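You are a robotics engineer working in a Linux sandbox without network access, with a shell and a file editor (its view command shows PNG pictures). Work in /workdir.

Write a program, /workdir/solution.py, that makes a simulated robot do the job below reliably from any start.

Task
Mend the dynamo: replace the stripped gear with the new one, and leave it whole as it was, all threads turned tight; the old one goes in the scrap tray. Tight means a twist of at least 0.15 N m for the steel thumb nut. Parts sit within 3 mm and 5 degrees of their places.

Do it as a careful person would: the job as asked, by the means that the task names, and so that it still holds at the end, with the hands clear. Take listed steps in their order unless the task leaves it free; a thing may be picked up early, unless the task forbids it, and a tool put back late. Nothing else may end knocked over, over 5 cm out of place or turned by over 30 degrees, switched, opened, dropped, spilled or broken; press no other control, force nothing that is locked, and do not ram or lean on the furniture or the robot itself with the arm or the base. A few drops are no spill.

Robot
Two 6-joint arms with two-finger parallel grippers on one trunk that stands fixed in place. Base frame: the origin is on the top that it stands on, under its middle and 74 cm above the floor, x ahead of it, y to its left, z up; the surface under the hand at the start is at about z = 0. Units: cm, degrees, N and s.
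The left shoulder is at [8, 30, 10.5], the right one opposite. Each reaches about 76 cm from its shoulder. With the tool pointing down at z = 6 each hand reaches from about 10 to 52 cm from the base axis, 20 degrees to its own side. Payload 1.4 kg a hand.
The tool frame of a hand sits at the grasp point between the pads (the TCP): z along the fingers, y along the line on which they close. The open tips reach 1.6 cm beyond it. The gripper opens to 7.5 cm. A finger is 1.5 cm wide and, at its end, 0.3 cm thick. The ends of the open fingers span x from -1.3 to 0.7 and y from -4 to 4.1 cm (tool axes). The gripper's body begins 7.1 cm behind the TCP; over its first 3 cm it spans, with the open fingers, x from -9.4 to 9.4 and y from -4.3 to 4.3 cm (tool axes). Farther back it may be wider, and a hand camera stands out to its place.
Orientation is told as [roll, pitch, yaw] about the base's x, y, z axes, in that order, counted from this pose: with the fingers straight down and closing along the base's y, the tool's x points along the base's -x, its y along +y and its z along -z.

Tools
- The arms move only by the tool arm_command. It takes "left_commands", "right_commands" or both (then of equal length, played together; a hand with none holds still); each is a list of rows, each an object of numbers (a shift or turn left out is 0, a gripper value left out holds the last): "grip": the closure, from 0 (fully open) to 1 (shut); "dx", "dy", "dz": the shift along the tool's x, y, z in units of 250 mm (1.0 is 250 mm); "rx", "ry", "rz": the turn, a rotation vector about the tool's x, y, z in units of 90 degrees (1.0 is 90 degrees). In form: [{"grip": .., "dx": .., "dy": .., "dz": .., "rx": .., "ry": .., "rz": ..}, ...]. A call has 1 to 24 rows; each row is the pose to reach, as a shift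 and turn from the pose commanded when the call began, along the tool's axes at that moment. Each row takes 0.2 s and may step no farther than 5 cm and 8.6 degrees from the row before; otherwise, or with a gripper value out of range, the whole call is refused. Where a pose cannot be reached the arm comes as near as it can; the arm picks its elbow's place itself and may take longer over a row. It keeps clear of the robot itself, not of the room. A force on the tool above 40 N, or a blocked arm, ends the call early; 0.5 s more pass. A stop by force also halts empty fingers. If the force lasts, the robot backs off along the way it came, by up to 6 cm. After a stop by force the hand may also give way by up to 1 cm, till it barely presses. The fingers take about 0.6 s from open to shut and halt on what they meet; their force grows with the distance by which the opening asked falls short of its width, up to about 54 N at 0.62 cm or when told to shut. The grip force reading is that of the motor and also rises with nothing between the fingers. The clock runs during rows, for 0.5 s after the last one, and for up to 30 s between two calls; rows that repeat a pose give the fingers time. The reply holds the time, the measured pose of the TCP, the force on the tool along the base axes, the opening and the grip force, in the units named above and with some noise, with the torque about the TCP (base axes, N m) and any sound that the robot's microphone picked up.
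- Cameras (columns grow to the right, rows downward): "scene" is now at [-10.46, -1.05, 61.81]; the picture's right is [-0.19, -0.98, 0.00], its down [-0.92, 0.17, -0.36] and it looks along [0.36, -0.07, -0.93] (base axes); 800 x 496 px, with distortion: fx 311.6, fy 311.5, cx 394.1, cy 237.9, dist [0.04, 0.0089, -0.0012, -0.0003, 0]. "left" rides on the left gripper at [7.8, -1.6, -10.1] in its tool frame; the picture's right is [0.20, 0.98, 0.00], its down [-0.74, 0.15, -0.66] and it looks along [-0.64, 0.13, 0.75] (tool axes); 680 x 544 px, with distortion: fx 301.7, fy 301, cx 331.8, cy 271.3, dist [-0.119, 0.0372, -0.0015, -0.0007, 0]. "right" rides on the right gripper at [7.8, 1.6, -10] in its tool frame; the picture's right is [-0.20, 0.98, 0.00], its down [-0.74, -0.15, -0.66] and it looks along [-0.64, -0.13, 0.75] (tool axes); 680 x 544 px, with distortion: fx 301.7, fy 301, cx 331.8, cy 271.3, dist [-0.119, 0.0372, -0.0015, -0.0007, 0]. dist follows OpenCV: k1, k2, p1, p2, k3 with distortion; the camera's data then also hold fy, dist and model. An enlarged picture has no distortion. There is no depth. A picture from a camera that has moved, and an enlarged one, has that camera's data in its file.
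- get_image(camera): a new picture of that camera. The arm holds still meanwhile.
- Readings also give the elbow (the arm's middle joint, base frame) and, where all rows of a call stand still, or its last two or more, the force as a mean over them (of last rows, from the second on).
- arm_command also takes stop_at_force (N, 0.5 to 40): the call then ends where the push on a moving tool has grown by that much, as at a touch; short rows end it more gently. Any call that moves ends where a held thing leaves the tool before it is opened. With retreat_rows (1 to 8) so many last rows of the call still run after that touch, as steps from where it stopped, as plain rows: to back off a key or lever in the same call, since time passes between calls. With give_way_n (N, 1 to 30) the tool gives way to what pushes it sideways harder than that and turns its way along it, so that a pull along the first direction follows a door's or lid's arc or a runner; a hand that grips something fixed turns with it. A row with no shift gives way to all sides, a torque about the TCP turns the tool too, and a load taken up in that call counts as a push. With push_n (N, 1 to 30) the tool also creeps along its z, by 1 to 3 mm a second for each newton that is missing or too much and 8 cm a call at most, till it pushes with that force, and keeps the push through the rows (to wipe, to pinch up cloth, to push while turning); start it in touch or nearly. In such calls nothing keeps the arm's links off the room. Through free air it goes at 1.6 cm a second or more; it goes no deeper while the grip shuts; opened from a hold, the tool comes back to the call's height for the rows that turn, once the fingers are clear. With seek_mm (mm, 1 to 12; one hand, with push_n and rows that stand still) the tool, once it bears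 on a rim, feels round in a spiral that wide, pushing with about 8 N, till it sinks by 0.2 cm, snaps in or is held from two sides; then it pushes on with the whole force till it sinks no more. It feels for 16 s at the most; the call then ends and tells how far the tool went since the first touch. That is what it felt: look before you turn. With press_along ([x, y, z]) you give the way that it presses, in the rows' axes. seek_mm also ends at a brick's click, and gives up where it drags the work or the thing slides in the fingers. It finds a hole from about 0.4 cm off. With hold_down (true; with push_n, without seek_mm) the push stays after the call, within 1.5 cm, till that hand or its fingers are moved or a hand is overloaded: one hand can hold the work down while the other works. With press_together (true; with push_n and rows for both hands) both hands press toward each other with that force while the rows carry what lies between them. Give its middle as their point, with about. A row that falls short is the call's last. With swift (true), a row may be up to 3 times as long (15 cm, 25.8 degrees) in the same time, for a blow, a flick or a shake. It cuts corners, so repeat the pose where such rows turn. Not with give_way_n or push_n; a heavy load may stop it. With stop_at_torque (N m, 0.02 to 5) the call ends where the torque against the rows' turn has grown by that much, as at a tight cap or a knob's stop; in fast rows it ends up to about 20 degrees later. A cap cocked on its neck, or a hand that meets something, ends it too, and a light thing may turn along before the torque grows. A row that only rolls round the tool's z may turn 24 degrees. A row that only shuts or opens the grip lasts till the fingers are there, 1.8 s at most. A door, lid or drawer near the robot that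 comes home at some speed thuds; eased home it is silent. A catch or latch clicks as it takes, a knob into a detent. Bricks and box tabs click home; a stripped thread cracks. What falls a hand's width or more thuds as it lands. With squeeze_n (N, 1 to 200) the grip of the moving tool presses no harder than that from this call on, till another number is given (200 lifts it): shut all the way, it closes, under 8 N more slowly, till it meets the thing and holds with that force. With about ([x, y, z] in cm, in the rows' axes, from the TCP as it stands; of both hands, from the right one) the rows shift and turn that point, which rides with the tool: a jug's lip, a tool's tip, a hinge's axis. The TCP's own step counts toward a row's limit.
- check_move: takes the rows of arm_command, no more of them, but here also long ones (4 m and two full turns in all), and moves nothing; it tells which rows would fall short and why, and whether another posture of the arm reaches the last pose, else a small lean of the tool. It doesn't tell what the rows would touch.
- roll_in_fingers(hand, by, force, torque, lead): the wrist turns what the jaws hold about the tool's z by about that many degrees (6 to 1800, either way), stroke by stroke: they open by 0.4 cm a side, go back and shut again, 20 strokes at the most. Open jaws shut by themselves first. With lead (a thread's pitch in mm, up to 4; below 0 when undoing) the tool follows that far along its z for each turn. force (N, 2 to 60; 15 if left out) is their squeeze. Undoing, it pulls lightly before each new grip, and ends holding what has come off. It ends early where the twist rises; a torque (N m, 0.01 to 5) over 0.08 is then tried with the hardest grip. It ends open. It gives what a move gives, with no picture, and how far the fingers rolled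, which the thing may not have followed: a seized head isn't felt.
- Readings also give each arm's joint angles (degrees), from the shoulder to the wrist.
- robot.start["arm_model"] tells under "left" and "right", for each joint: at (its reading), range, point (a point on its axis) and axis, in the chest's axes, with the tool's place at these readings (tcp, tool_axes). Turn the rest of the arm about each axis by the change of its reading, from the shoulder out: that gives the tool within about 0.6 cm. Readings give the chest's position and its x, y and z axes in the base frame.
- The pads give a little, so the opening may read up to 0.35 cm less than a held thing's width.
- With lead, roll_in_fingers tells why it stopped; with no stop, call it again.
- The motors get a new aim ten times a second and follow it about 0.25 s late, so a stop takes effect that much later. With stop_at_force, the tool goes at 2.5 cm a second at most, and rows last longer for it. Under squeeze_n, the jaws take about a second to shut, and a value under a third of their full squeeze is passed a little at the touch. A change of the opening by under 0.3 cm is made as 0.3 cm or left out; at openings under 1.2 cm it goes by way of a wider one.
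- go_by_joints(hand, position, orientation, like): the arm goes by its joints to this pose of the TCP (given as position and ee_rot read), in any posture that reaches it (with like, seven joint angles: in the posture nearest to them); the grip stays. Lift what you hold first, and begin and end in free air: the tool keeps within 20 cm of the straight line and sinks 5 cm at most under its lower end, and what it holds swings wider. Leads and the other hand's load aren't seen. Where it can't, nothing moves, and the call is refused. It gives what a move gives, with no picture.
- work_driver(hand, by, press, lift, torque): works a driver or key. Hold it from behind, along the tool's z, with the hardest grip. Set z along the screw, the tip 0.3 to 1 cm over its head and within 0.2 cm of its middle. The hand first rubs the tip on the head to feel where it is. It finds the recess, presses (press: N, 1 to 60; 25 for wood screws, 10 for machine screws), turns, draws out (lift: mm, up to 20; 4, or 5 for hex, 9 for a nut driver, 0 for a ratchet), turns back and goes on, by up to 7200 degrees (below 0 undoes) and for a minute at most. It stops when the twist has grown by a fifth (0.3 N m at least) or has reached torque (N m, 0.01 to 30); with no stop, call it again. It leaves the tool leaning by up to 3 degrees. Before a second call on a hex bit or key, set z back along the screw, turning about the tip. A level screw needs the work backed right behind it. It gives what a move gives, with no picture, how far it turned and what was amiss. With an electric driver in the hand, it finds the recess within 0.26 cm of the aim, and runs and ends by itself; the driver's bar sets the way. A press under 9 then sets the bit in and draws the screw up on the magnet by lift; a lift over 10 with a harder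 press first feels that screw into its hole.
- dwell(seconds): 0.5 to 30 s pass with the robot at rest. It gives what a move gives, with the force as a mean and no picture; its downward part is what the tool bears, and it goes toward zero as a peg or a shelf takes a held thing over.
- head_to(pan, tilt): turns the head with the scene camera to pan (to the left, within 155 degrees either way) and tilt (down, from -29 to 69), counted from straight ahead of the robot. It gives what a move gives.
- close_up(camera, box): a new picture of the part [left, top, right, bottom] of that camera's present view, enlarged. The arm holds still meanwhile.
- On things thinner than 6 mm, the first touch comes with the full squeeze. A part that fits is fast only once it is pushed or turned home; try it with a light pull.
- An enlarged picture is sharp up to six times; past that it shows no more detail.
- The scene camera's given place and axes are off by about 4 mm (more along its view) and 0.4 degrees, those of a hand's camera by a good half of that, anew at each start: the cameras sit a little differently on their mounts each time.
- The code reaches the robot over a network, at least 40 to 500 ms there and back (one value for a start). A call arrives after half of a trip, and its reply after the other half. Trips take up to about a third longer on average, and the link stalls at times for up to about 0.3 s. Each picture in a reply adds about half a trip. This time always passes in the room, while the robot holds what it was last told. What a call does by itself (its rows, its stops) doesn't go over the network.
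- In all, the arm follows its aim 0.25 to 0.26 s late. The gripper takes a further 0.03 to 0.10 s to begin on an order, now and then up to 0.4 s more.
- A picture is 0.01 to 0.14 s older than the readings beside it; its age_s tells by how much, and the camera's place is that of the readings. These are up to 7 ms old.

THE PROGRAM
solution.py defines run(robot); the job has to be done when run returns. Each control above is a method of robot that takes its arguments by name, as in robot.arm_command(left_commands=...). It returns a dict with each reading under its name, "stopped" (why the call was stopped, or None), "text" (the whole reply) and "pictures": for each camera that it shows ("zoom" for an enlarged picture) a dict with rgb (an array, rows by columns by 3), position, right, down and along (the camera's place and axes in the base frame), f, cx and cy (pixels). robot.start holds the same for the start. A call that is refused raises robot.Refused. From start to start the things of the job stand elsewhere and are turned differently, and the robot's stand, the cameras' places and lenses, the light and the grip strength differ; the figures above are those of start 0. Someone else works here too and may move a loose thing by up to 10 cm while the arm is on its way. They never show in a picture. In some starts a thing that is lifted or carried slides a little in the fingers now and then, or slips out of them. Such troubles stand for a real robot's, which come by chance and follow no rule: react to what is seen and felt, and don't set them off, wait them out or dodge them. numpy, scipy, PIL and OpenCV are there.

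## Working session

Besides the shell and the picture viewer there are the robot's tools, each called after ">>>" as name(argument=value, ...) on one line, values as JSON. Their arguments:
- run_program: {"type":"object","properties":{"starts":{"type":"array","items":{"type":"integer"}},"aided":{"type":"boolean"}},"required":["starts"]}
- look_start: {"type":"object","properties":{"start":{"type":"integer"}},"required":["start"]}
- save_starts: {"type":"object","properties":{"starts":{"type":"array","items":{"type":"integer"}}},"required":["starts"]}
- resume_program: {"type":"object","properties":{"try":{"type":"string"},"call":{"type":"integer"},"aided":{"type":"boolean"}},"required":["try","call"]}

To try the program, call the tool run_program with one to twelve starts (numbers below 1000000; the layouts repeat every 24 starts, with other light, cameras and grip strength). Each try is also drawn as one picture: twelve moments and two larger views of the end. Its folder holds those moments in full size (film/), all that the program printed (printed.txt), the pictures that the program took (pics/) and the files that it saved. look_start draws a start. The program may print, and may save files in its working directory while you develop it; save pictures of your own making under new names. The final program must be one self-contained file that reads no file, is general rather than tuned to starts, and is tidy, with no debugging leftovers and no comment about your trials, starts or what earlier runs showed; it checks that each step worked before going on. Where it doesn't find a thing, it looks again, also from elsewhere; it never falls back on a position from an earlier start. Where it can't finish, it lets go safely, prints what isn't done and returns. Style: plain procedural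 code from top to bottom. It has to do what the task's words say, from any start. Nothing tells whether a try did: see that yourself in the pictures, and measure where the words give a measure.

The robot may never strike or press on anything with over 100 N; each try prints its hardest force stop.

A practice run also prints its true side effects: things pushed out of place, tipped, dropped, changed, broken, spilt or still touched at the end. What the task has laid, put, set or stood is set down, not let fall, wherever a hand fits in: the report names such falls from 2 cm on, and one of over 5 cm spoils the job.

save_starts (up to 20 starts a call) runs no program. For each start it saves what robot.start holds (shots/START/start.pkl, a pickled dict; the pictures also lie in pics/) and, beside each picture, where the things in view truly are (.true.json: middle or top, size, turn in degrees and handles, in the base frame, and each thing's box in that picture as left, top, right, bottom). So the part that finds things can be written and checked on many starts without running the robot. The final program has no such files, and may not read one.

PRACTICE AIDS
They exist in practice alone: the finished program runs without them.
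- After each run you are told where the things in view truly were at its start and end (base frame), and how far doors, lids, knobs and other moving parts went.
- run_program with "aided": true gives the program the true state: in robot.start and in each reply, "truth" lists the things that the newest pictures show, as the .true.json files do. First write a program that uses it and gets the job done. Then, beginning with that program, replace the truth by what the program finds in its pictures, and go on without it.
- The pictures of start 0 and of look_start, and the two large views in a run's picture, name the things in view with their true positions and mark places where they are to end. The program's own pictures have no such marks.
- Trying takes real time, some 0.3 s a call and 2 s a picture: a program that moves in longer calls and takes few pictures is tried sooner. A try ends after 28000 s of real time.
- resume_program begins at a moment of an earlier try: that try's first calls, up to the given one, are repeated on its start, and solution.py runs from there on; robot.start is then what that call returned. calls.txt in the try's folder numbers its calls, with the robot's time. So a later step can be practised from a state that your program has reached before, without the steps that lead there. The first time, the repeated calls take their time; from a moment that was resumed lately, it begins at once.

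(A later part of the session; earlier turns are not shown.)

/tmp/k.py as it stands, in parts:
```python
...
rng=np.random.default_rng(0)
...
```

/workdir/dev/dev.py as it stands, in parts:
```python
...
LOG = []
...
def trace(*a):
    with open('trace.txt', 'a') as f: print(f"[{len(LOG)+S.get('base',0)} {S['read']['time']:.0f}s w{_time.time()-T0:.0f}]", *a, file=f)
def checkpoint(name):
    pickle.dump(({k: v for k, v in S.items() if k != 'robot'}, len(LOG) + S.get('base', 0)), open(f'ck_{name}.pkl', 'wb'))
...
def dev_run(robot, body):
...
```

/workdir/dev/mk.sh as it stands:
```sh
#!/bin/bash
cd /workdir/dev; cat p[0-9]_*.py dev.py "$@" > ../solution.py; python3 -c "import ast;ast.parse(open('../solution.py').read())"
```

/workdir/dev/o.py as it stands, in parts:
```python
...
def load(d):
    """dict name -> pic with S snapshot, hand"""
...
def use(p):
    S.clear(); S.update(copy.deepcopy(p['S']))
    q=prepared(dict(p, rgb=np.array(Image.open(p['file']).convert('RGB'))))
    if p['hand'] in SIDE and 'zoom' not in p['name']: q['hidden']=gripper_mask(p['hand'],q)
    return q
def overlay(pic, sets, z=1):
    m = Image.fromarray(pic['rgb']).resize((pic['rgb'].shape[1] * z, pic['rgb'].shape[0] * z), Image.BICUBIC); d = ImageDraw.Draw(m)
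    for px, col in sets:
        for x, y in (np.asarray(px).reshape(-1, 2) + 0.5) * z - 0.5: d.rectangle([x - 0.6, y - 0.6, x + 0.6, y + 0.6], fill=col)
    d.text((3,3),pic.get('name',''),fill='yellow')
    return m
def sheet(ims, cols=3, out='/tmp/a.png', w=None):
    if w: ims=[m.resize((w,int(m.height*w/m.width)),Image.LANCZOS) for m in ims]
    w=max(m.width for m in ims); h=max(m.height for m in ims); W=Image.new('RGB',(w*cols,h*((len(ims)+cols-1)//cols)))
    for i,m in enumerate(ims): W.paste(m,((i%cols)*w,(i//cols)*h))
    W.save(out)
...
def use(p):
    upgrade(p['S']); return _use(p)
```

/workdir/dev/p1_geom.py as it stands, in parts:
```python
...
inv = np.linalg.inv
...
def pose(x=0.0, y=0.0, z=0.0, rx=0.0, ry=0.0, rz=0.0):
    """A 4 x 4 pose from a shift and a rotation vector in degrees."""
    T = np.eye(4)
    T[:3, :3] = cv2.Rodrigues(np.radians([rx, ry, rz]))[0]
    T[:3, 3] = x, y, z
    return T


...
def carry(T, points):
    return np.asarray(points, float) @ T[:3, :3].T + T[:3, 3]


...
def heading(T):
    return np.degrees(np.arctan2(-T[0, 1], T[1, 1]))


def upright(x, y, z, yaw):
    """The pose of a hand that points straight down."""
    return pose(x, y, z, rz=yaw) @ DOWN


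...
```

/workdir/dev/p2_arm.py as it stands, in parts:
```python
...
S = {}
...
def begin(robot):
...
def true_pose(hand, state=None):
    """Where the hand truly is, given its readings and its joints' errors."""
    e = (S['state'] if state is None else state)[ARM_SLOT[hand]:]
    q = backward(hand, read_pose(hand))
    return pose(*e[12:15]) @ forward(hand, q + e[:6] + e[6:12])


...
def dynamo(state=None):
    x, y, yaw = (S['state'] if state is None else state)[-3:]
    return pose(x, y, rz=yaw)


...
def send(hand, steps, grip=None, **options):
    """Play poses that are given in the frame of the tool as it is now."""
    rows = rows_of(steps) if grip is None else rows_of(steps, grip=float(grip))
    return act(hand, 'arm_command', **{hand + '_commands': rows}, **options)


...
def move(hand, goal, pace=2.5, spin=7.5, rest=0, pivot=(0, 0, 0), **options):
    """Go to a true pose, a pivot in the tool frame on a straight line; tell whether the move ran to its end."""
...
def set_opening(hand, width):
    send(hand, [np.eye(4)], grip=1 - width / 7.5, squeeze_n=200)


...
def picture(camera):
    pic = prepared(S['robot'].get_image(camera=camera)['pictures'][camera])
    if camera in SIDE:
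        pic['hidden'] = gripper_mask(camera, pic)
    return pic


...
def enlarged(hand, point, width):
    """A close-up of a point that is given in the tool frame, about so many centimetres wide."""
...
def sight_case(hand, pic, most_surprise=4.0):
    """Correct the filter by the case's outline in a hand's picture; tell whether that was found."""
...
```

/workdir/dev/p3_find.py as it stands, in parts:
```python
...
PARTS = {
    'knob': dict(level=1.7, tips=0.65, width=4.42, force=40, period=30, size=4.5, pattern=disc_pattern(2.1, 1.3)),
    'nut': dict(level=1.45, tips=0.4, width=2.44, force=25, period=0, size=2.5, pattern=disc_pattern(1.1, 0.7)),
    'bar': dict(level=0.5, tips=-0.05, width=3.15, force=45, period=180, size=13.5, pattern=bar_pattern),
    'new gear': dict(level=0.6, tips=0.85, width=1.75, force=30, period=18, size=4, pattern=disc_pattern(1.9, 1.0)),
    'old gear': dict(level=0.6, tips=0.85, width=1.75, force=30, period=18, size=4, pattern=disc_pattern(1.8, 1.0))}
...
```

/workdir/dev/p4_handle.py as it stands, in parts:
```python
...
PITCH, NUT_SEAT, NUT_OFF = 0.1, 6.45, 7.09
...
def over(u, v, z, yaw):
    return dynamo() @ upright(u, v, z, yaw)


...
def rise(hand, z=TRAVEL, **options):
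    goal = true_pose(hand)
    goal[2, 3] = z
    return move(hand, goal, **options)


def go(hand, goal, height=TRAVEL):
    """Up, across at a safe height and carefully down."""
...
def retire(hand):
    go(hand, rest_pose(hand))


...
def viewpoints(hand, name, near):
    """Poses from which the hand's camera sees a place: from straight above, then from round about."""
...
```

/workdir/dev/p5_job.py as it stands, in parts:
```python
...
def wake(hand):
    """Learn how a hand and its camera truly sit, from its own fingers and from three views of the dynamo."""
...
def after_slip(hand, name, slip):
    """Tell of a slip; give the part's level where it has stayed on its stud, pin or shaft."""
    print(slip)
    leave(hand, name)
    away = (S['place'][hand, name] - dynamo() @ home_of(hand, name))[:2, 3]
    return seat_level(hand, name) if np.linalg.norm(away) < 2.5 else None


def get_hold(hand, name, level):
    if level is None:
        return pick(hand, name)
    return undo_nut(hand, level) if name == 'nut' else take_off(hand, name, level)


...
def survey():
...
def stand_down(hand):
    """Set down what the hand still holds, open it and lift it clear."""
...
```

View /tmp/a.png

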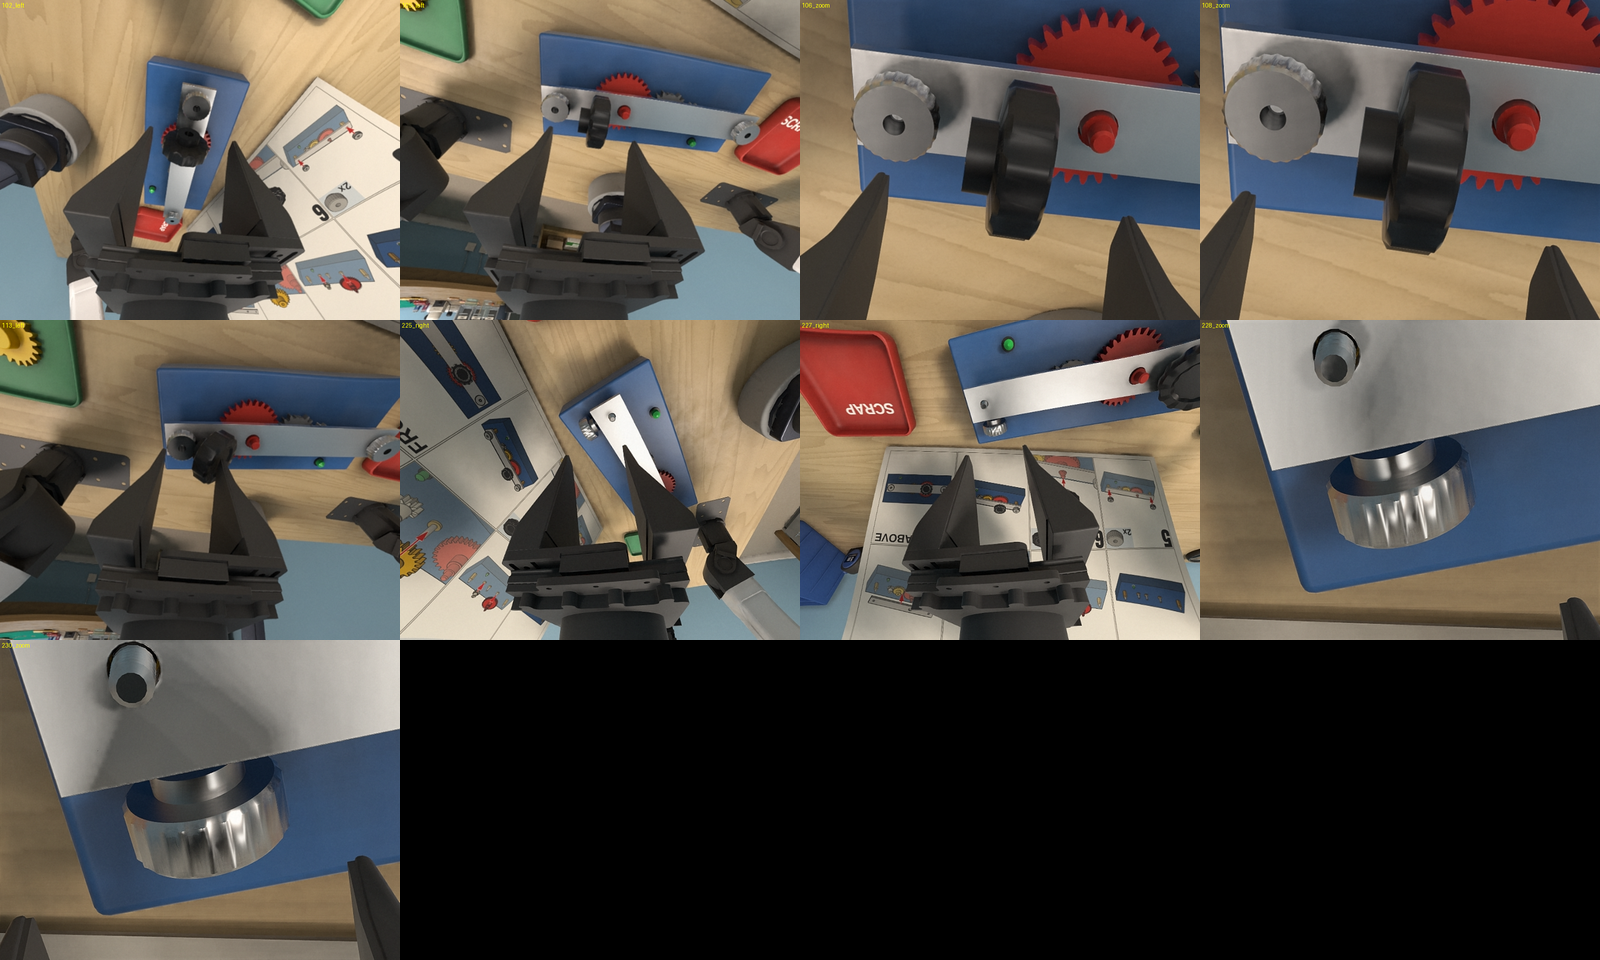

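```bash
cd /workdir/dev; cat > d1.py <<'E'
TN={'knob':'hand knob','nut':'steel thumb nut','bar':'cover bar','new gear':'new gear','old gear':'stripped gear'}
DATA=[]
def truth_of(name,hand):
    ts=[t for t in LOG[-1][2].get('truth',[]) if t['name']==TN[name]]
    ts=[t for t in ts if name!='nut' or np.linalg.norm(np.array(t['centre'][:2])-S.get('other',[99,99]))>0.7]
    return min(ts,key=lambda t:np.linalg.norm(np.array(t['centre'][:2])-true_pose(hand)[:2,3])) if ts else None
def peek(cam): S['robot'].get_image(camera=cam)
def drop_at(hand,name,goal,tip):
    go(hand,goal,goal[2,3])
    if tip: move(hand,goal@pose(ry=tip))
    S['heard']=''; S['held'][hand]=None
    at=true_pose(hand); set_opening(hand,PARTS[name]['width']+1.8); send(hand,[np.eye(4)]*3)
    S['place'][hand,name]=pose(*at[:2,3],rz=heading(goal))
    move(hand,pose(z=12.5-goal[2,3])@goal); set_opening(hand,7.5); peek(hand); t=truth_of(name,hand); calls=[len(LOG)]
    if t is None: peek('scene'); t=truth_of(name,hand)
    if t is None: trace('DROP',name,at[:3,3].round(1),'unseen'); return None
    c=np.array(t['centre'])
    trace('DROP',name,tip,(inv(dynamo())@at)[:3,3].round(1),'->',c,carry(inv(dynamo()),c).round(1),'moved',np.linalg.norm(c[:2]-at[:2,3]).round(1),'tilt',t['tilt'],t['foot_top_z'])
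    vs=viewpoints(hand,name,pose(*c[:2],rz=t['yaw']))
    for v in vs[:2]:
        go(hand,v); pic=picture(hand); calls.append(len(LOG)); sight_case(hand,pic)
        if name!='bar': enlarged(hand,carry(inv(true_pose(hand)),c),2.4*PARTS[name]['size']); calls.append(len(LOG))
    DATA.append(dict(name=name,hand=hand,at=at,truth=t,calls=calls)); pickle.dump(DATA,open('data.pkl','wb'))
    S['place'][hand,name]=pose(*c[:2],t['foot_top_z'][0],rz=t['yaw'])
    return t
def drops(hand,name,level,spots):
    t=None
    for goal,tip in spots:
        try:
            get_hold(hand,name,level); level=None
            if name=='bar': rise(hand,11)
            t=drop_at(hand,name,goal,tip)
            if t is None or t['tilt']>3: break
        except Slipped as e: trace('REAL SLIP',e); level=after_slip(hand,name,e)
        except Trouble as e: trace('TROUBLE',name,e); stand_down(hand); break
    retire(hand)
    return t
def body(robot):
    begin(robot); rng=np.random.default_rng(int(robot.start['pictures']['scene']['rgb'].sum())); U=rng.uniform
    survey(); checkpoint('1')
    D=lambda u,v=0: carry(dynamo(),[u,v,0])
    def on(a,b,z,yaw): f=U(0,1); p=np.array(a[:2])*(1-f)+np.array(b[:2])*f; return upright(*p,z,yaw[0]*(1-f)+yaw[1]*f)
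    hd=heading(dynamo()); tip=lambda: rng.choice([-1,1])*rng.integers(30,60)
    S['other']=D(10)[:2]
    a=drops('left','nut',NUT_SEAT,[(over(U(-10,-9),U(0,3.2),10.5,40),0),(over(-9,3.2,10.5,60),0),(upright(24,44,10,30),tip())])
    wake('right'); S['other']=np.array(a['centre'][:2]) if a else np.array([99,99])
    b=drops('right','nut',NUT_SEAT,[(over(U(9,10),U(0,3.2),10.5,160),0),(over(9,3.2,10.5,120),0),(upright(24,-42,10,-30),tip())])
    k=drops('left','knob',6.65,[(on(D(-3.5),(22,40),12.3,(hd,20)),0),(upright(22,46,12,45),tip()),(upright(22,46,12,45),tip())])
    if not a or not b or any(t and t['centre'][2]>6.3 for t in (a,b,k)): return
    drops('left','bar',5.98,[(on(D(0),(21,22),11,(hd,-90)) if U()<0.5 else on((21,22),(21,40),11,(-90,-62)),0)])
    drops('left','new gear',None,[(upright(21,U(24,27),11,0),0),(upright(26,40,12,20),tip()),(upright(26,40,12,20),tip())])
def run(robot): dev_run(robot,body)
E
./mk.sh d1.py
```

```text
(no output)
```

>>> run_program(starts=[1,2,3,4,6,7], aided=true)

```text
start 1: the program ran to its end; ended at 432 s after 242 calls; force stops 0; side effects: none; picture: runs/030_start1/film.png
truly, at the start (base frame, cm): dynamo case middle [20.4, 4.7, 3.6], turned -101.0 degrees; large gear middle [21.1, 8.1, 5.7], turned -101.0 degrees; new gear middle [21.0, 31.0, 1.3], turned 90.0 degrees; cover bar middle [20.4, 4.7, 6.2], turned -101.0 degrees; steel thumb nut middle [22.2, 14.5, 7.2], turned -101.0 degrees; steel thumb nut middle [18.6, -5.2, 7.2], turned -101.0 degrees; hand knob middle [21.1, 8.1, 7.8], turned -101.0 degrees; stripped gear middle [20.3, 3.1, 4.9], turned -92.0 degrees; scrap tray inside top [21.9, -17.4, 0.4], turned -88.0 degrees; spares tray middle [21.0, 31.0, 0.6], turned -90.0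 degrees; scrap tray middle [21.9, -17.4, 1.2], turned -88.0 degrees; orange t-shirt middle [28.9, 64.7, 3.1], its own corners (two of the hem, then the upper outer ends) [[32.1, 65.8, 0.9], [29.5, 66.5, 0.1], [23.1, 73.3, 0.1], [31.6, 54.7, 0.2]], the middle of its top edge [24.5, 63.0, 0.2], 21% lying open; dynamo leaflet middle [39.6, 11.8, 13.3], turned -89.0 degrees; tape measure middle [65.0, -43.0, 3.3], turned -70.0 degrees; magnifying glass middle [63.0, 66.0, 0.9], turned -65.0 degrees; offcut bin middle [62.0, -58.0, 6.3], turned -90.0 degrees
truly, at the end (base frame, cm): dynamo case middle [20.5, 4.8, 3.6], turned -100.0 degrees; large gear middle [21.1, 8.3, 5.7], turned -99.0 degrees; new gear middle [21.0, 31.0, 1.3], turned 90.0 degrees; cover bar middle [20.3, 4.8, 6.8], turned -99.0 degrees; steel thumb nut middle [24.6, 13.4, 5.1], turned 81.0 degrees; steel thumb nut middle [28.1, -44.2, 0.7], turned 7.0 degrees; hand knob middle [20.7, 9.3, 8.5], turned -96.0 degrees; stripped gear middle [20.3, 3.3, 4.9], turned -91.0 degrees; scrap tray inside top [21.9, -17.4, 0.4], turned -88.0 degrees; spares tray middle [21.0, 31.0, 0.6], turned -90.0 degrees; scrap tray middle [21.9, -17.4, 1.2], turned -88.0 degrees; dynamo leaflet middle [39.6, 11.8, 13.3], turned -89.0 degrees; orange t-shirt middle [28.9, 64.7, 3.1], its own corners (two of the hem, then the upper outer ends) [[32.1, 65.8, 0.9], [29.5, 66.5, 0.1], [23.1, 73.3, 0.1], [31.6, 54.7, 0.2]], the middle of its top edge [24.5, 63.0, 0.2], 21% lying open

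start 2: the program ran to its end; ended at 411 s after 252 calls; force stops 0; side effects: none; picture: runs/030_start2/film.png
truly, at the start (base frame, cm): dynamo case middle [17.8, 4.3, 3.6], turned -81.0 degrees; large gear middle [17.3, 7.8, 5.7], turned -81.0 degrees; new gear middle [21.0, 31.0, 1.3], turned 90.0 degrees; cover bar middle [17.8, 4.3, 6.2], turned -81.0 degrees; steel thumb nut middle [16.2, 14.2, 7.2], turned -81.0 degrees; steel thumb nut middle [19.4, -5.5, 7.2], turned -81.0 degrees; hand knob middle [17.3, 7.8, 7.8], turned -81.0 degrees; stripped gear middle [18.2, 2.8, 4.9], turned -72.0 degrees; scrap tray inside top [21.5, -19.1, 0.4], turned -87.0 degrees; spares tray middle [21.0, 31.0, 0.6], turned -90.0 degrees; scrap tray middle [21.5, -19.1, 1.2], turned -87.0 degrees; dynamo leaflet middle [40.0, 0.8, 13.3], turned -87.0 degrees; tape measure middle [65.0, -43.0, 3.3], turned -70.0 degrees; offcut bin middle [62.0, -58.0, 6.3], turned -90.0 degrees; orange t-shirt middle [28.9, 64.7, 3.1], its own corners (two of the hem, then the upper outer ends) [[32.1, 65.8, 0.9], [29.5, 66.5, 0.1], [23.1, 73.3, 0.1], [31.6, 54.7, 0.2]], the middle of its top edge [24.5, 63.0, 0.2], 21% lying open; magnifying glass middle [63.0, 66.0, 0.9], turned -65.0 degrees
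truly, at the end (base frame, cm): dynamo case middle [17.8, 4.3, 3.6], turned -81.0 degrees; large gear middle [21.4, 7.7, 5.5], turned -89.0 degrees; small gear middle [18.5, -0.2, 4.9], turned -81.0 degrees; new gear middle [21.2, 26.9, 1.8], turned 34.0 degrees; cover bar middle [21.0, 4.3, 6.0], turned -99.0 degrees; steel thumb nut middle [18.6, 14.8, 5.1], turned -81.0 degrees; hand knob middle [18.3, 21.3, 1.1], turned 65.0 degrees; stripped gear middle [18.1, 2.8, 4.9], turned -71.0 degrees; scrap tray inside top [21.5, -19.1, 0.4], turned -87.0 degrees; spares tray middle [21.0, 31.0, 0.6], turned -90.0 degrees; scrap tray middle [21.5, -19.1, 1.2], turned -87.0 degrees; dynamo leaflet middle [40.0, 0.8, 13.3], turned -87.0 degrees; orange t-shirt middle [28.9, 64.7, 3.1], its own corners (two of the hem, then the upper outer ends) [[32.1, 65.8, 0.9], [29.5, 66.5, 0.1], [23.1, 73.3, 0.1], [31.6, 54.7, 0.2]], the middle of its top edge [24.5, 63.0, 0.2], 21% lying open

start 3: the program ran to its end; ended at 519 s after 290 calls; force stops 0; side effects: dynamo gear on the floor; picture: runs/030_start3/film.png
truly, at the start (base frame, cm): dynamo case middle [17.7, 8.6, 3.6], turned -104.0 degrees; large gear middle [18.5, 12.0, 5.7], turned -104.0 degrees; new gear middle [21.0, 31.0, 1.3], turned 90.0 degrees; cover bar middle [17.7, 8.6, 6.2], turned -104.0 degrees; steel thumb nut middle [20.0, 18.4, 7.2], turned -104.0 degrees; steel thumb nut middle [15.3, -1.1, 7.2], turned -104.0 degrees; hand knob middle [18.5, 12.0, 7.8], turned -104.0 degrees; stripped gear middle [17.4, 7.1, 4.9], turned -95.0 degrees; scrap tray inside top [22.5, -14.9, 0.4], turned -89.0 degrees; spares tray middle [21.0, 31.0, 0.6], turned -90.0 degrees; scrap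 tray middle [22.5, -14.9, 1.2], turned -89.0 degrees; dynamo leaflet middle [40.3, 2.1, 13.3], turned -92.0 degrees; tape measure middle [65.0, -43.0, 3.3], turned -70.0 degrees; offcut bin middle [62.0, -58.0, 6.3], turned -90.0 degrees; orange t-shirt middle [28.9, 64.7, 3.1], its own corners (two of the hem, then the upper outer ends) [[32.1, 65.8, 0.9], [29.5, 66.5, 0.1], [23.1, 73.3, 0.1], [31.6, 54.7, 0.2]], the middle of its top edge [24.5, 63.0, 0.2], 21% lying open; magnifying glass middle [63.0, 66.0, 0.9], turned -65.0 degrees
truly, at the end (base frame, cm): dynamo case middle [17.8, 8.6, 3.6], turned -105.0 degrees; large gear middle [18.7, 12.0, 5.7], turned -103.0 degrees; small gear middle [16.7, 4.2, 4.9], turned -105.0 degrees; cover bar middle [19.1, 13.2, 7.6], turned -98.0 degrees; steel thumb nut middle [29.0, 15.2, 0.7], turned -43.0 degrees; steel thumb nut middle [24.1, -42.0, 0.7], turned -13.0 degrees; hand knob middle [39.6, 30.3, 1.1], turned 107.0 degrees; stripped gear middle [17.6, 7.1, 4.9], turned -96.0 degrees; scrap tray inside top [22.5, -14.9, 0.4], turned -89.0 degrees; spares tray middle [21.0, 31.0, 0.6], turned -90.0 degrees; scrap tray middle [22.5, -14.9, 1.2], turned -89.0 degrees; dynamo leaflet middle [40.3, 2.1, 13.3], turned -92.0 degrees; orange t-shirt middle [28.9, 64.7, 3.1], its own corners (two of the hem, then the upper outer ends) [[32.1, 65.8, 0.9], [29.5, 66.5, 0.1], [23.1, 73.3, 0.1], [31.6, 54.7, 0.2]], the middle of its top edge [24.5, 63.0, 0.2], 21% lying open

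start 4: the program ran to its end; ended at 463 s after 256 calls; force stops 0; side effects: none; picture: runs/030_start4/film.png
truly, at the start (base frame, cm): dynamo case middle [18.5, 7.4, 3.6], turned -67.0 degrees; large gear middle [17.2, 10.6, 5.7], turned -67.0 degrees; new gear middle [21.0, 31.0, 1.3], turned 90.0 degrees; cover bar middle [18.5, 7.4, 6.2], turned -67.0 degrees; steel thumb nut middle [14.6, 16.6, 7.2], turned -67.0 degrees; steel thumb nut middle [22.4, -1.8, 7.2], turned -67.0 degrees; hand knob middle [17.2, 10.6, 7.8], turned -67.0 degrees; stripped gear middle [19.2, 6.0, 4.9], turned -58.0 degrees; scrap tray inside top [22.0, -17.1, 0.4], turned -95.0 degrees; spares tray middle [21.0, 31.0, 0.6], turned -90.0 degrees; dynamo leaflet middle [40.4, 9.6, 13.3], turned -91.0 degrees; scrap tray middle [22.0, -17.1, 1.2], turned -95.0 degrees; tape measure middle [65.0, -43.0, 3.3], turned -70.0 degrees; orange t-shirt middle [28.9, 64.7, 3.1], its own corners (two of the hem, then the upper outer ends) [[32.1, 65.8, 0.9], [29.5, 66.5, 0.1], [23.1, 73.3, 0.1], [31.6, 54.7, 0.2]], the middle of its top edge [24.5, 63.0, 0.2], 21% lying open; offcut bin middle [62.0, -58.0, 6.3], turned -90.0 degrees
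truly, at the end (base frame, cm): dynamo case middle [18.4, 7.4, 3.6], turned -67.0 degrees; large gear middle [17.4, 24.4, 2.7], turned -10.0 degrees; small gear middle [20.2, 3.2, 4.9], turned -67.0 degrees; new gear middle [21.1, 31.0, 1.3], turned 92.0 degrees; cover bar middle [20.7, 23.1, 2.4], turned -20.0 degrees; steel thumb nut middle [21.4, 18.9, 0.7], turned -14.0 degrees; steel thumb nut middle [30.7, 26.6, 0.7], turned 126.0 degrees; hand knob middle [17.4, 23.8, 4.6], turned -10.0 degrees; stripped gear middle [19.1, 6.1, 4.9], turned -58.0 degrees; scrap tray inside top [22.0, -17.1, 0.4], turned -95.0 degrees; spares tray middle [21.0, 31.0, 0.6], turned -90.0 degrees; scrap tray middle [22.0, -17.1, 1.2], turned -95.0 degrees; dynamo leaflet middle [41.4, 9.4, 13.3], turned -94.0 degrees; orange t-shirt middle [28.9, 64.7, 3.1], its own corners (two of the hem, then the upper outer ends) [[32.1, 65.8, 0.9], [29.5, 66.5, 0.1], [23.1, 73.3, 0.1], [31.6, 54.7, 0.2]], the middle of its top edge [24.5, 63.0, 0.2], 21% lying open

start 6: the program ran to its end; ended at 510 s after 343 calls; force stops 0; side effects: none; picture: runs/030_start6/film.png
truly, at the start (base frame, cm): dynamo case middle [21.3, 10.0, 3.6], turned -83.0 degrees; large gear middle [20.9, 13.4, 5.7], turned -83.0 degrees; new gear middle [21.0, 31.0, 1.3], turned 90.0 degrees; cover bar middle [21.3, 10.0, 6.2], turned -83.0 degrees; steel thumb nut middle [20.1, 19.9, 7.2], turned -83.0 degrees; steel thumb nut middle [22.5, 0.0, 7.2], turned -83.0 degrees; hand knob middle [20.9, 13.4, 7.8], turned -83.0 degrees; stripped gear middle [21.6, 8.5, 4.9], turned -74.0 degrees; scrap tray inside top [20.8, -11.8, 0.4], turned 162.0 degrees; spares tray middle [21.0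, 31.0, 0.6], turned -90.0 degrees; scrap tray middle [20.8, -11.8, 1.2], turned 162.0 degrees; dynamo leaflet middle [40.1, 0.8, 13.3], turned -90.0 degrees; tape measure middle [65.0, -43.0, 3.3], turned -70.0 degrees; offcut bin middle [62.0, -58.0, 6.3], turned -90.0 degrees; orange t-shirt middle [28.9, 64.7, 3.1], its own corners (two of the hem, then the upper outer ends) [[32.1, 65.8, 0.9], [29.5, 66.5, 0.1], [23.1, 73.3, 0.1], [31.6, 54.7, 0.2]], the middle of its top edge [24.5, 63.0, 0.2], 21% lying open; magnifying glass middle [63.0, 66.0, 0.9], turned -65.0 degrees
truly, at the end (base frame, cm): dynamo case middle [20.9, 10.0, 3.6], turned -82.0 degrees; large gear middle [23.5, 13.4, 6.5], turned -90.0 degrees; small gear middle [21.6, 5.5, 4.9], turned -83.0 degrees; new gear middle [20.1, 24.2, 1.6], turned 46.0 degrees; cover bar middle [23.3, 10.0, 6.7], turned -96.0 degrees; steel thumb nut middle [28.0, 46.4, 0.7], turned -153.0 degrees; steel thumb nut middle [24.8, 1.6, 5.1], turned -80.0 degrees; hand knob middle [23.6, 33.9, 1.5], turned 48.0 degrees; stripped gear middle [21.3, 8.5, 4.9], turned -73.0 degrees; scrap tray inside top [20.8, -11.8, 0.4], turned 162.0 degrees; spares tray middle [21.0, 31.0, 0.6], turned -90.0 degrees; scrap tray middle [20.8, -11.8, 1.2], turned 162.0 degrees; dynamo leaflet middle [40.1, 0.8, 13.3], turned -90.0 degrees; orange t-shirt middle [28.9, 64.7, 3.1], its own corners (two of the hem, then the upper outer ends) [[32.1, 65.8, 0.9], [29.5, 66.5, 0.1], [23.1, 73.3, 0.1], [31.6, 54.7, 0.2]], the middle of its top edge [24.5, 63.0, 0.2], 21% lying open

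start 7: the program ran to its end; ended at 359 s after 199 calls; force stops 0; side effects: none; picture: runs/030_start7/film.png
truly, at the start (base frame, cm): dynamo case middle [18.4, 7.0, 3.6], turned -83.0 degrees; large gear middle [18.0, 10.5, 5.7], turned -83.0 degrees; new gear middle [21.0, 31.0, 1.3], turned 90.0 degrees; cover bar middle [18.4, 7.0, 6.2], turned -83.0 degrees; steel thumb nut middle [17.2, 17.0, 7.2], turned -83.0 degrees; steel thumb nut middle [19.7, -2.9, 7.2], turned -83.0 degrees; hand knob middle [18.0, 10.5, 7.8], turned -83.0 degrees; stripped gear middle [18.8, 5.6, 4.9], turned -74.0 degrees; scrap tray inside top [21.2, -20.2, 0.4], turned -92.0 degrees; spares tray middle [21.0, 31.0, 0.6], turned -90.0 degrees; scrap tray middle [21.2, -20.2, 1.2], turned -92.0 degrees; orange t-shirt middle [28.9, 64.7, 3.1], its own corners (two of the hem, then the upper outer ends) [[32.1, 65.8, 0.9], [29.5, 66.5, 0.1], [23.1, 73.3, 0.1], [31.6, 54.7, 0.2]], the middle of its top edge [24.5, 63.0, 0.2], 21% lying open; tape measure middle [65.0, -43.0, 3.3], turned -70.0 degrees; dynamo leaflet middle [39.9, 6.9, 13.3], turned -87.0 degrees; magnifying glass middle [63.0, 66.0, 0.9], turned -65.0 degrees; offcut bin middle [62.0, -58.0, 6.3], turned -90.0 degrees
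truly, at the end (base frame, cm): dynamo case middle [18.4, 7.2, 3.6], turned -83.0 degrees; large gear middle [19.4, 13.9, 6.5], turned -73.0 degrees; small gear middle [19.0, 2.6, 4.9], turned -83.0 degrees; new gear middle [21.0, 31.0, 1.3], turned 90.0 degrees; cover bar middle [20.4, 10.4, 6.3], turned -76.0 degrees; steel thumb nut middle [18.8, 24.1, 1.3], turned -112.0 degrees; steel thumb nut middle [24.6, -1.5, 4.5], turned 177.0 degrees; hand knob middle [19.9, 13.3, 8.5], turned -73.0 degrees; stripped gear middle [18.7, 5.7, 4.9], turned -73.0 degrees; scrap tray inside top [21.2, -20.2, 0.4], turned -92.0 degrees; spares tray middle [21.0, 31.0, 0.6], turned -90.0 degrees; scrap tray middle [21.2, -20.2, 1.2], turned -92.0 degrees; dynamo leaflet middle [39.9, 6.9, 13.3], turned -87.0 degrees; orange t-shirt middle [28.9, 64.7, 3.1], its own corners (two of the hem, then the upper outer ends) [[32.1, 65.8, 0.9], [29.5, 66.5, 0.1], [23.1, 73.3, 0.1], [31.6, 54.7, 0.2]], the middle of its top edge [24.5, 63.0, 0.2], 21% lying open
```

```bash
cd /workdir/runs; grep "DROP\|TROUBLE\|REAL\|Error" 030_start*/trace.txt | sed 's/030_start//; s/.trace.txt:\[\([0-9]*\)[^]]*\]/ \1/; s/  */ /g; s/DROP //' | cut -c1-150
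```

```text
1 79 nut 0 [-9.1 2. 10.5] -> [24.6 13.4 5.1] [-9.5 2.5 5.1] moved 0.7 tilt 90 [3.4, 6.8]
1 163 nut 0 [ 9.3 3.1 10.6] -> [22.4 -4.7 4.5] [9. 3.5 4.5] moved 0.5 tilt 0 [3.8, 5.3]
1 187 nut 0 [ 8.9 3.3 10.5] -> [22.2 -4.6 4.5] [8.9 3.3 4.5] moved 0.0 tilt 0 [3.8, 5.3]
1 212 nut 46 [47.3 16.2 4.6] -> [ 28.1 -44.2 0.7] [46.9 16. 0.7] moved 0.5 tilt 0 [0.0, 1.5]
1 234 knob 0 [-4.3 -0.1 12.4] -> [20.7 9.3 8.5] [-4.5 -0.5 8.5] moved 0.4 tilt 9 [6.9, 10.1]
2 74 nut 0 [-10. 1.8 10.6] -> [18.6 14.8 5.1] [-10.1 2.7 5.1] moved 0.9 tilt 90 [3.4, 6.8]
2 157 nut 0 [ 9.6 2. 10.5] -> [21.5 -4.8 5.1] [9.6 2.4 5.1] moved 0.4 tilt 69 [3.2, 7.0]
2 180 knob 0 [-13.9 3.3 12.4] -> [18.3 21.3 1.1] [-16.8 3.2 1.1] moved 2.9 tilt 180 [0.0, 2.3]
2 224 TROUBLE bar the left hand does not get to its place on the dynamo
2 245 new gear 0 [-22.4 7. 11. ] -> [21.2 26.9 1.8] [-22.4 7.2 1.8] moved 0.2 tilt 15 [0.2, 3.5]
3 76 nut 0 [-9.5 1.1 10.5] -> [29. 15.2 0.7] [-9.2 9.1 0.7] moved 8.1 tilt 180 [0.0, 1.5]
3 159 nut 0 [ 9. 1.4 10.5] -> [16.7 -0.4 7.2] [8.9 1.1 7.2] moved 0.3 tilt 0 [6.5, 7.9]
3 182 nut 0 [ 8.8 3.7 10.6] -> [19.3 -0.9 4.5] [8.6 3.9 4.5] moved 0.2 tilt 0 [3.8, 5.3]
3 207 nut 32 [47.8 20.7 8.5] -> [ 24.1 -42. 0.7] [47.2 19.1 0.7] moved 1.6 tilt 0 [0.0, 1.5]
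3 232 knob 0 [-30.9 -4. 12.3] -> [39.6 30.3 1.1] [-26.6 15.5 1.1] moved 20.0 tilt 180 [0.0, 2.3]
3 256 bar 0 [-4.8 -0.1 11. ] -> [19.1 13.2 7.6] [-4.9 0. 7.6] moved 0.1 tilt 3 [6.8, 8.5]
3 281 new gear 0 [-18.1 -1.9 11. ] -> [ 28. 183. -71.8] [-171.3 -35. -71.8] moved 156.8 tilt 90 [-74.6, -69.0]
4 91 nut 0 [-9.6 2.2 10.6] -> [21.4 18.9 0.7] [-9.4 7.3 0.7] moved 5.1 tilt 0 [0.0, 1.5]
4 142 TROUBLE nut the nut could not be taken up
4 224 nut 0 [ 9.3 0.2 10.5] -> [21.4 1.9 7.2] [6.3 0.6 7.2] moved 3.0 tilt 180 [6.5, 7.9]
4 248 knob 0 [-19.1 10. 12.3] -> [17.4 23.8 4.6] [-15.4 5.5 4.6] moved 5.9 tilt 19 [2.7, 6.5]
6 82 nut 0 [-9.4 3.6 10.5] -> [23.3 20. 4.5] [-9.6 3.8 4.5] moved 0.2 tilt 0 [3.8, 5.3]
6 106 nut 0 [-8.7 3.7 10.7] -> [23.6 19.3 4.5] [-8.8 3.9 4.5] moved 0.3 tilt 0 [3.8, 5.3]
6 131 nut 55 [-35.7 13.3 2.1] -> [28. 46.4 0.7] [-34.9 12.4 0.7] moved 1.2 tilt 0 [0.0, 1.5]
6 256 nut 0 [ 8.8 2.3 10.7] -> [24.8 1.6 5.1] [8.7 2.9 5.1] moved 0.7 tilt 90 [3.3, 6.9]
6 278 knob 0 [-16.5 2.5 12.6] -> [21. 33.1 2.7] [-23.1 3.3 2.7] moved 6.7 tilt 141 [-0.2, 5.6]
6 305 TROUBLE bar the left hand does not get to its place on the dynamo
6 336 new gear 0 [-14.4 2. 11.1] -> [20.1 24.2 1.6] [-14.3 1.1 1.6] moved 1.0 tilt 22 [-0.3, 3.6]
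7 78 nut 0 [-9. 2.4 10.5] -> [19.9 16.7 5.1] [-9.7 2.7 5.1] moved 0.8 tilt 90 [3.3, 6.8]
7 166 nut 0 [ 9.5 1.7 10.5] -> [24.5 -1.2 4.5] [8.9 5. 4.5] moved 3.3 tilt 180 [3.8, 5.3]
7 190 knob 0 [-6.4 0.9 12.4] -> [19.9 13.3 8.5] [-6.2 2.4 8.5] moved 1.6 tilt 21 [6.4, 10.5]
```

```bash
cd /workdir/dev; cat > ds.py <<'E'
exec(open('o.py').read())
def dataset(pat='030_start*'):
    out=[]
    for f in sorted(glob.glob(f'/workdir/runs/{pat}/data.pkl')):
        d=f.split('/')[-2]; P={p['call']:p for p in load(d).values()}
        for e in pickle.load(open(f,'rb')):
            e['id']=f"{d[9:]}.{e['calls'][0]}"; e['pics']=[P[c] for c in e['calls'] if c in P]; out.append(e)
    return out
E
python3 - <<'E'
exec(open('ds.py').read())
D=dataset(); ims=[]
for e in D:
    if e['truth']['tilt']>3 and e['name']!='bar':
        z=[p for p in e['pics'] if 'zoom' in p['name']]
        if z:
            m=overlay(use(z[0]),[]); ImageDraw.Draw(m).text((10,20),f"{e['id']} {e['truth']['tilt']}",fill='red',font_size=40); ims.append(m)
sheet(ims,6,w=290)
E
```

```text
(no output)
```

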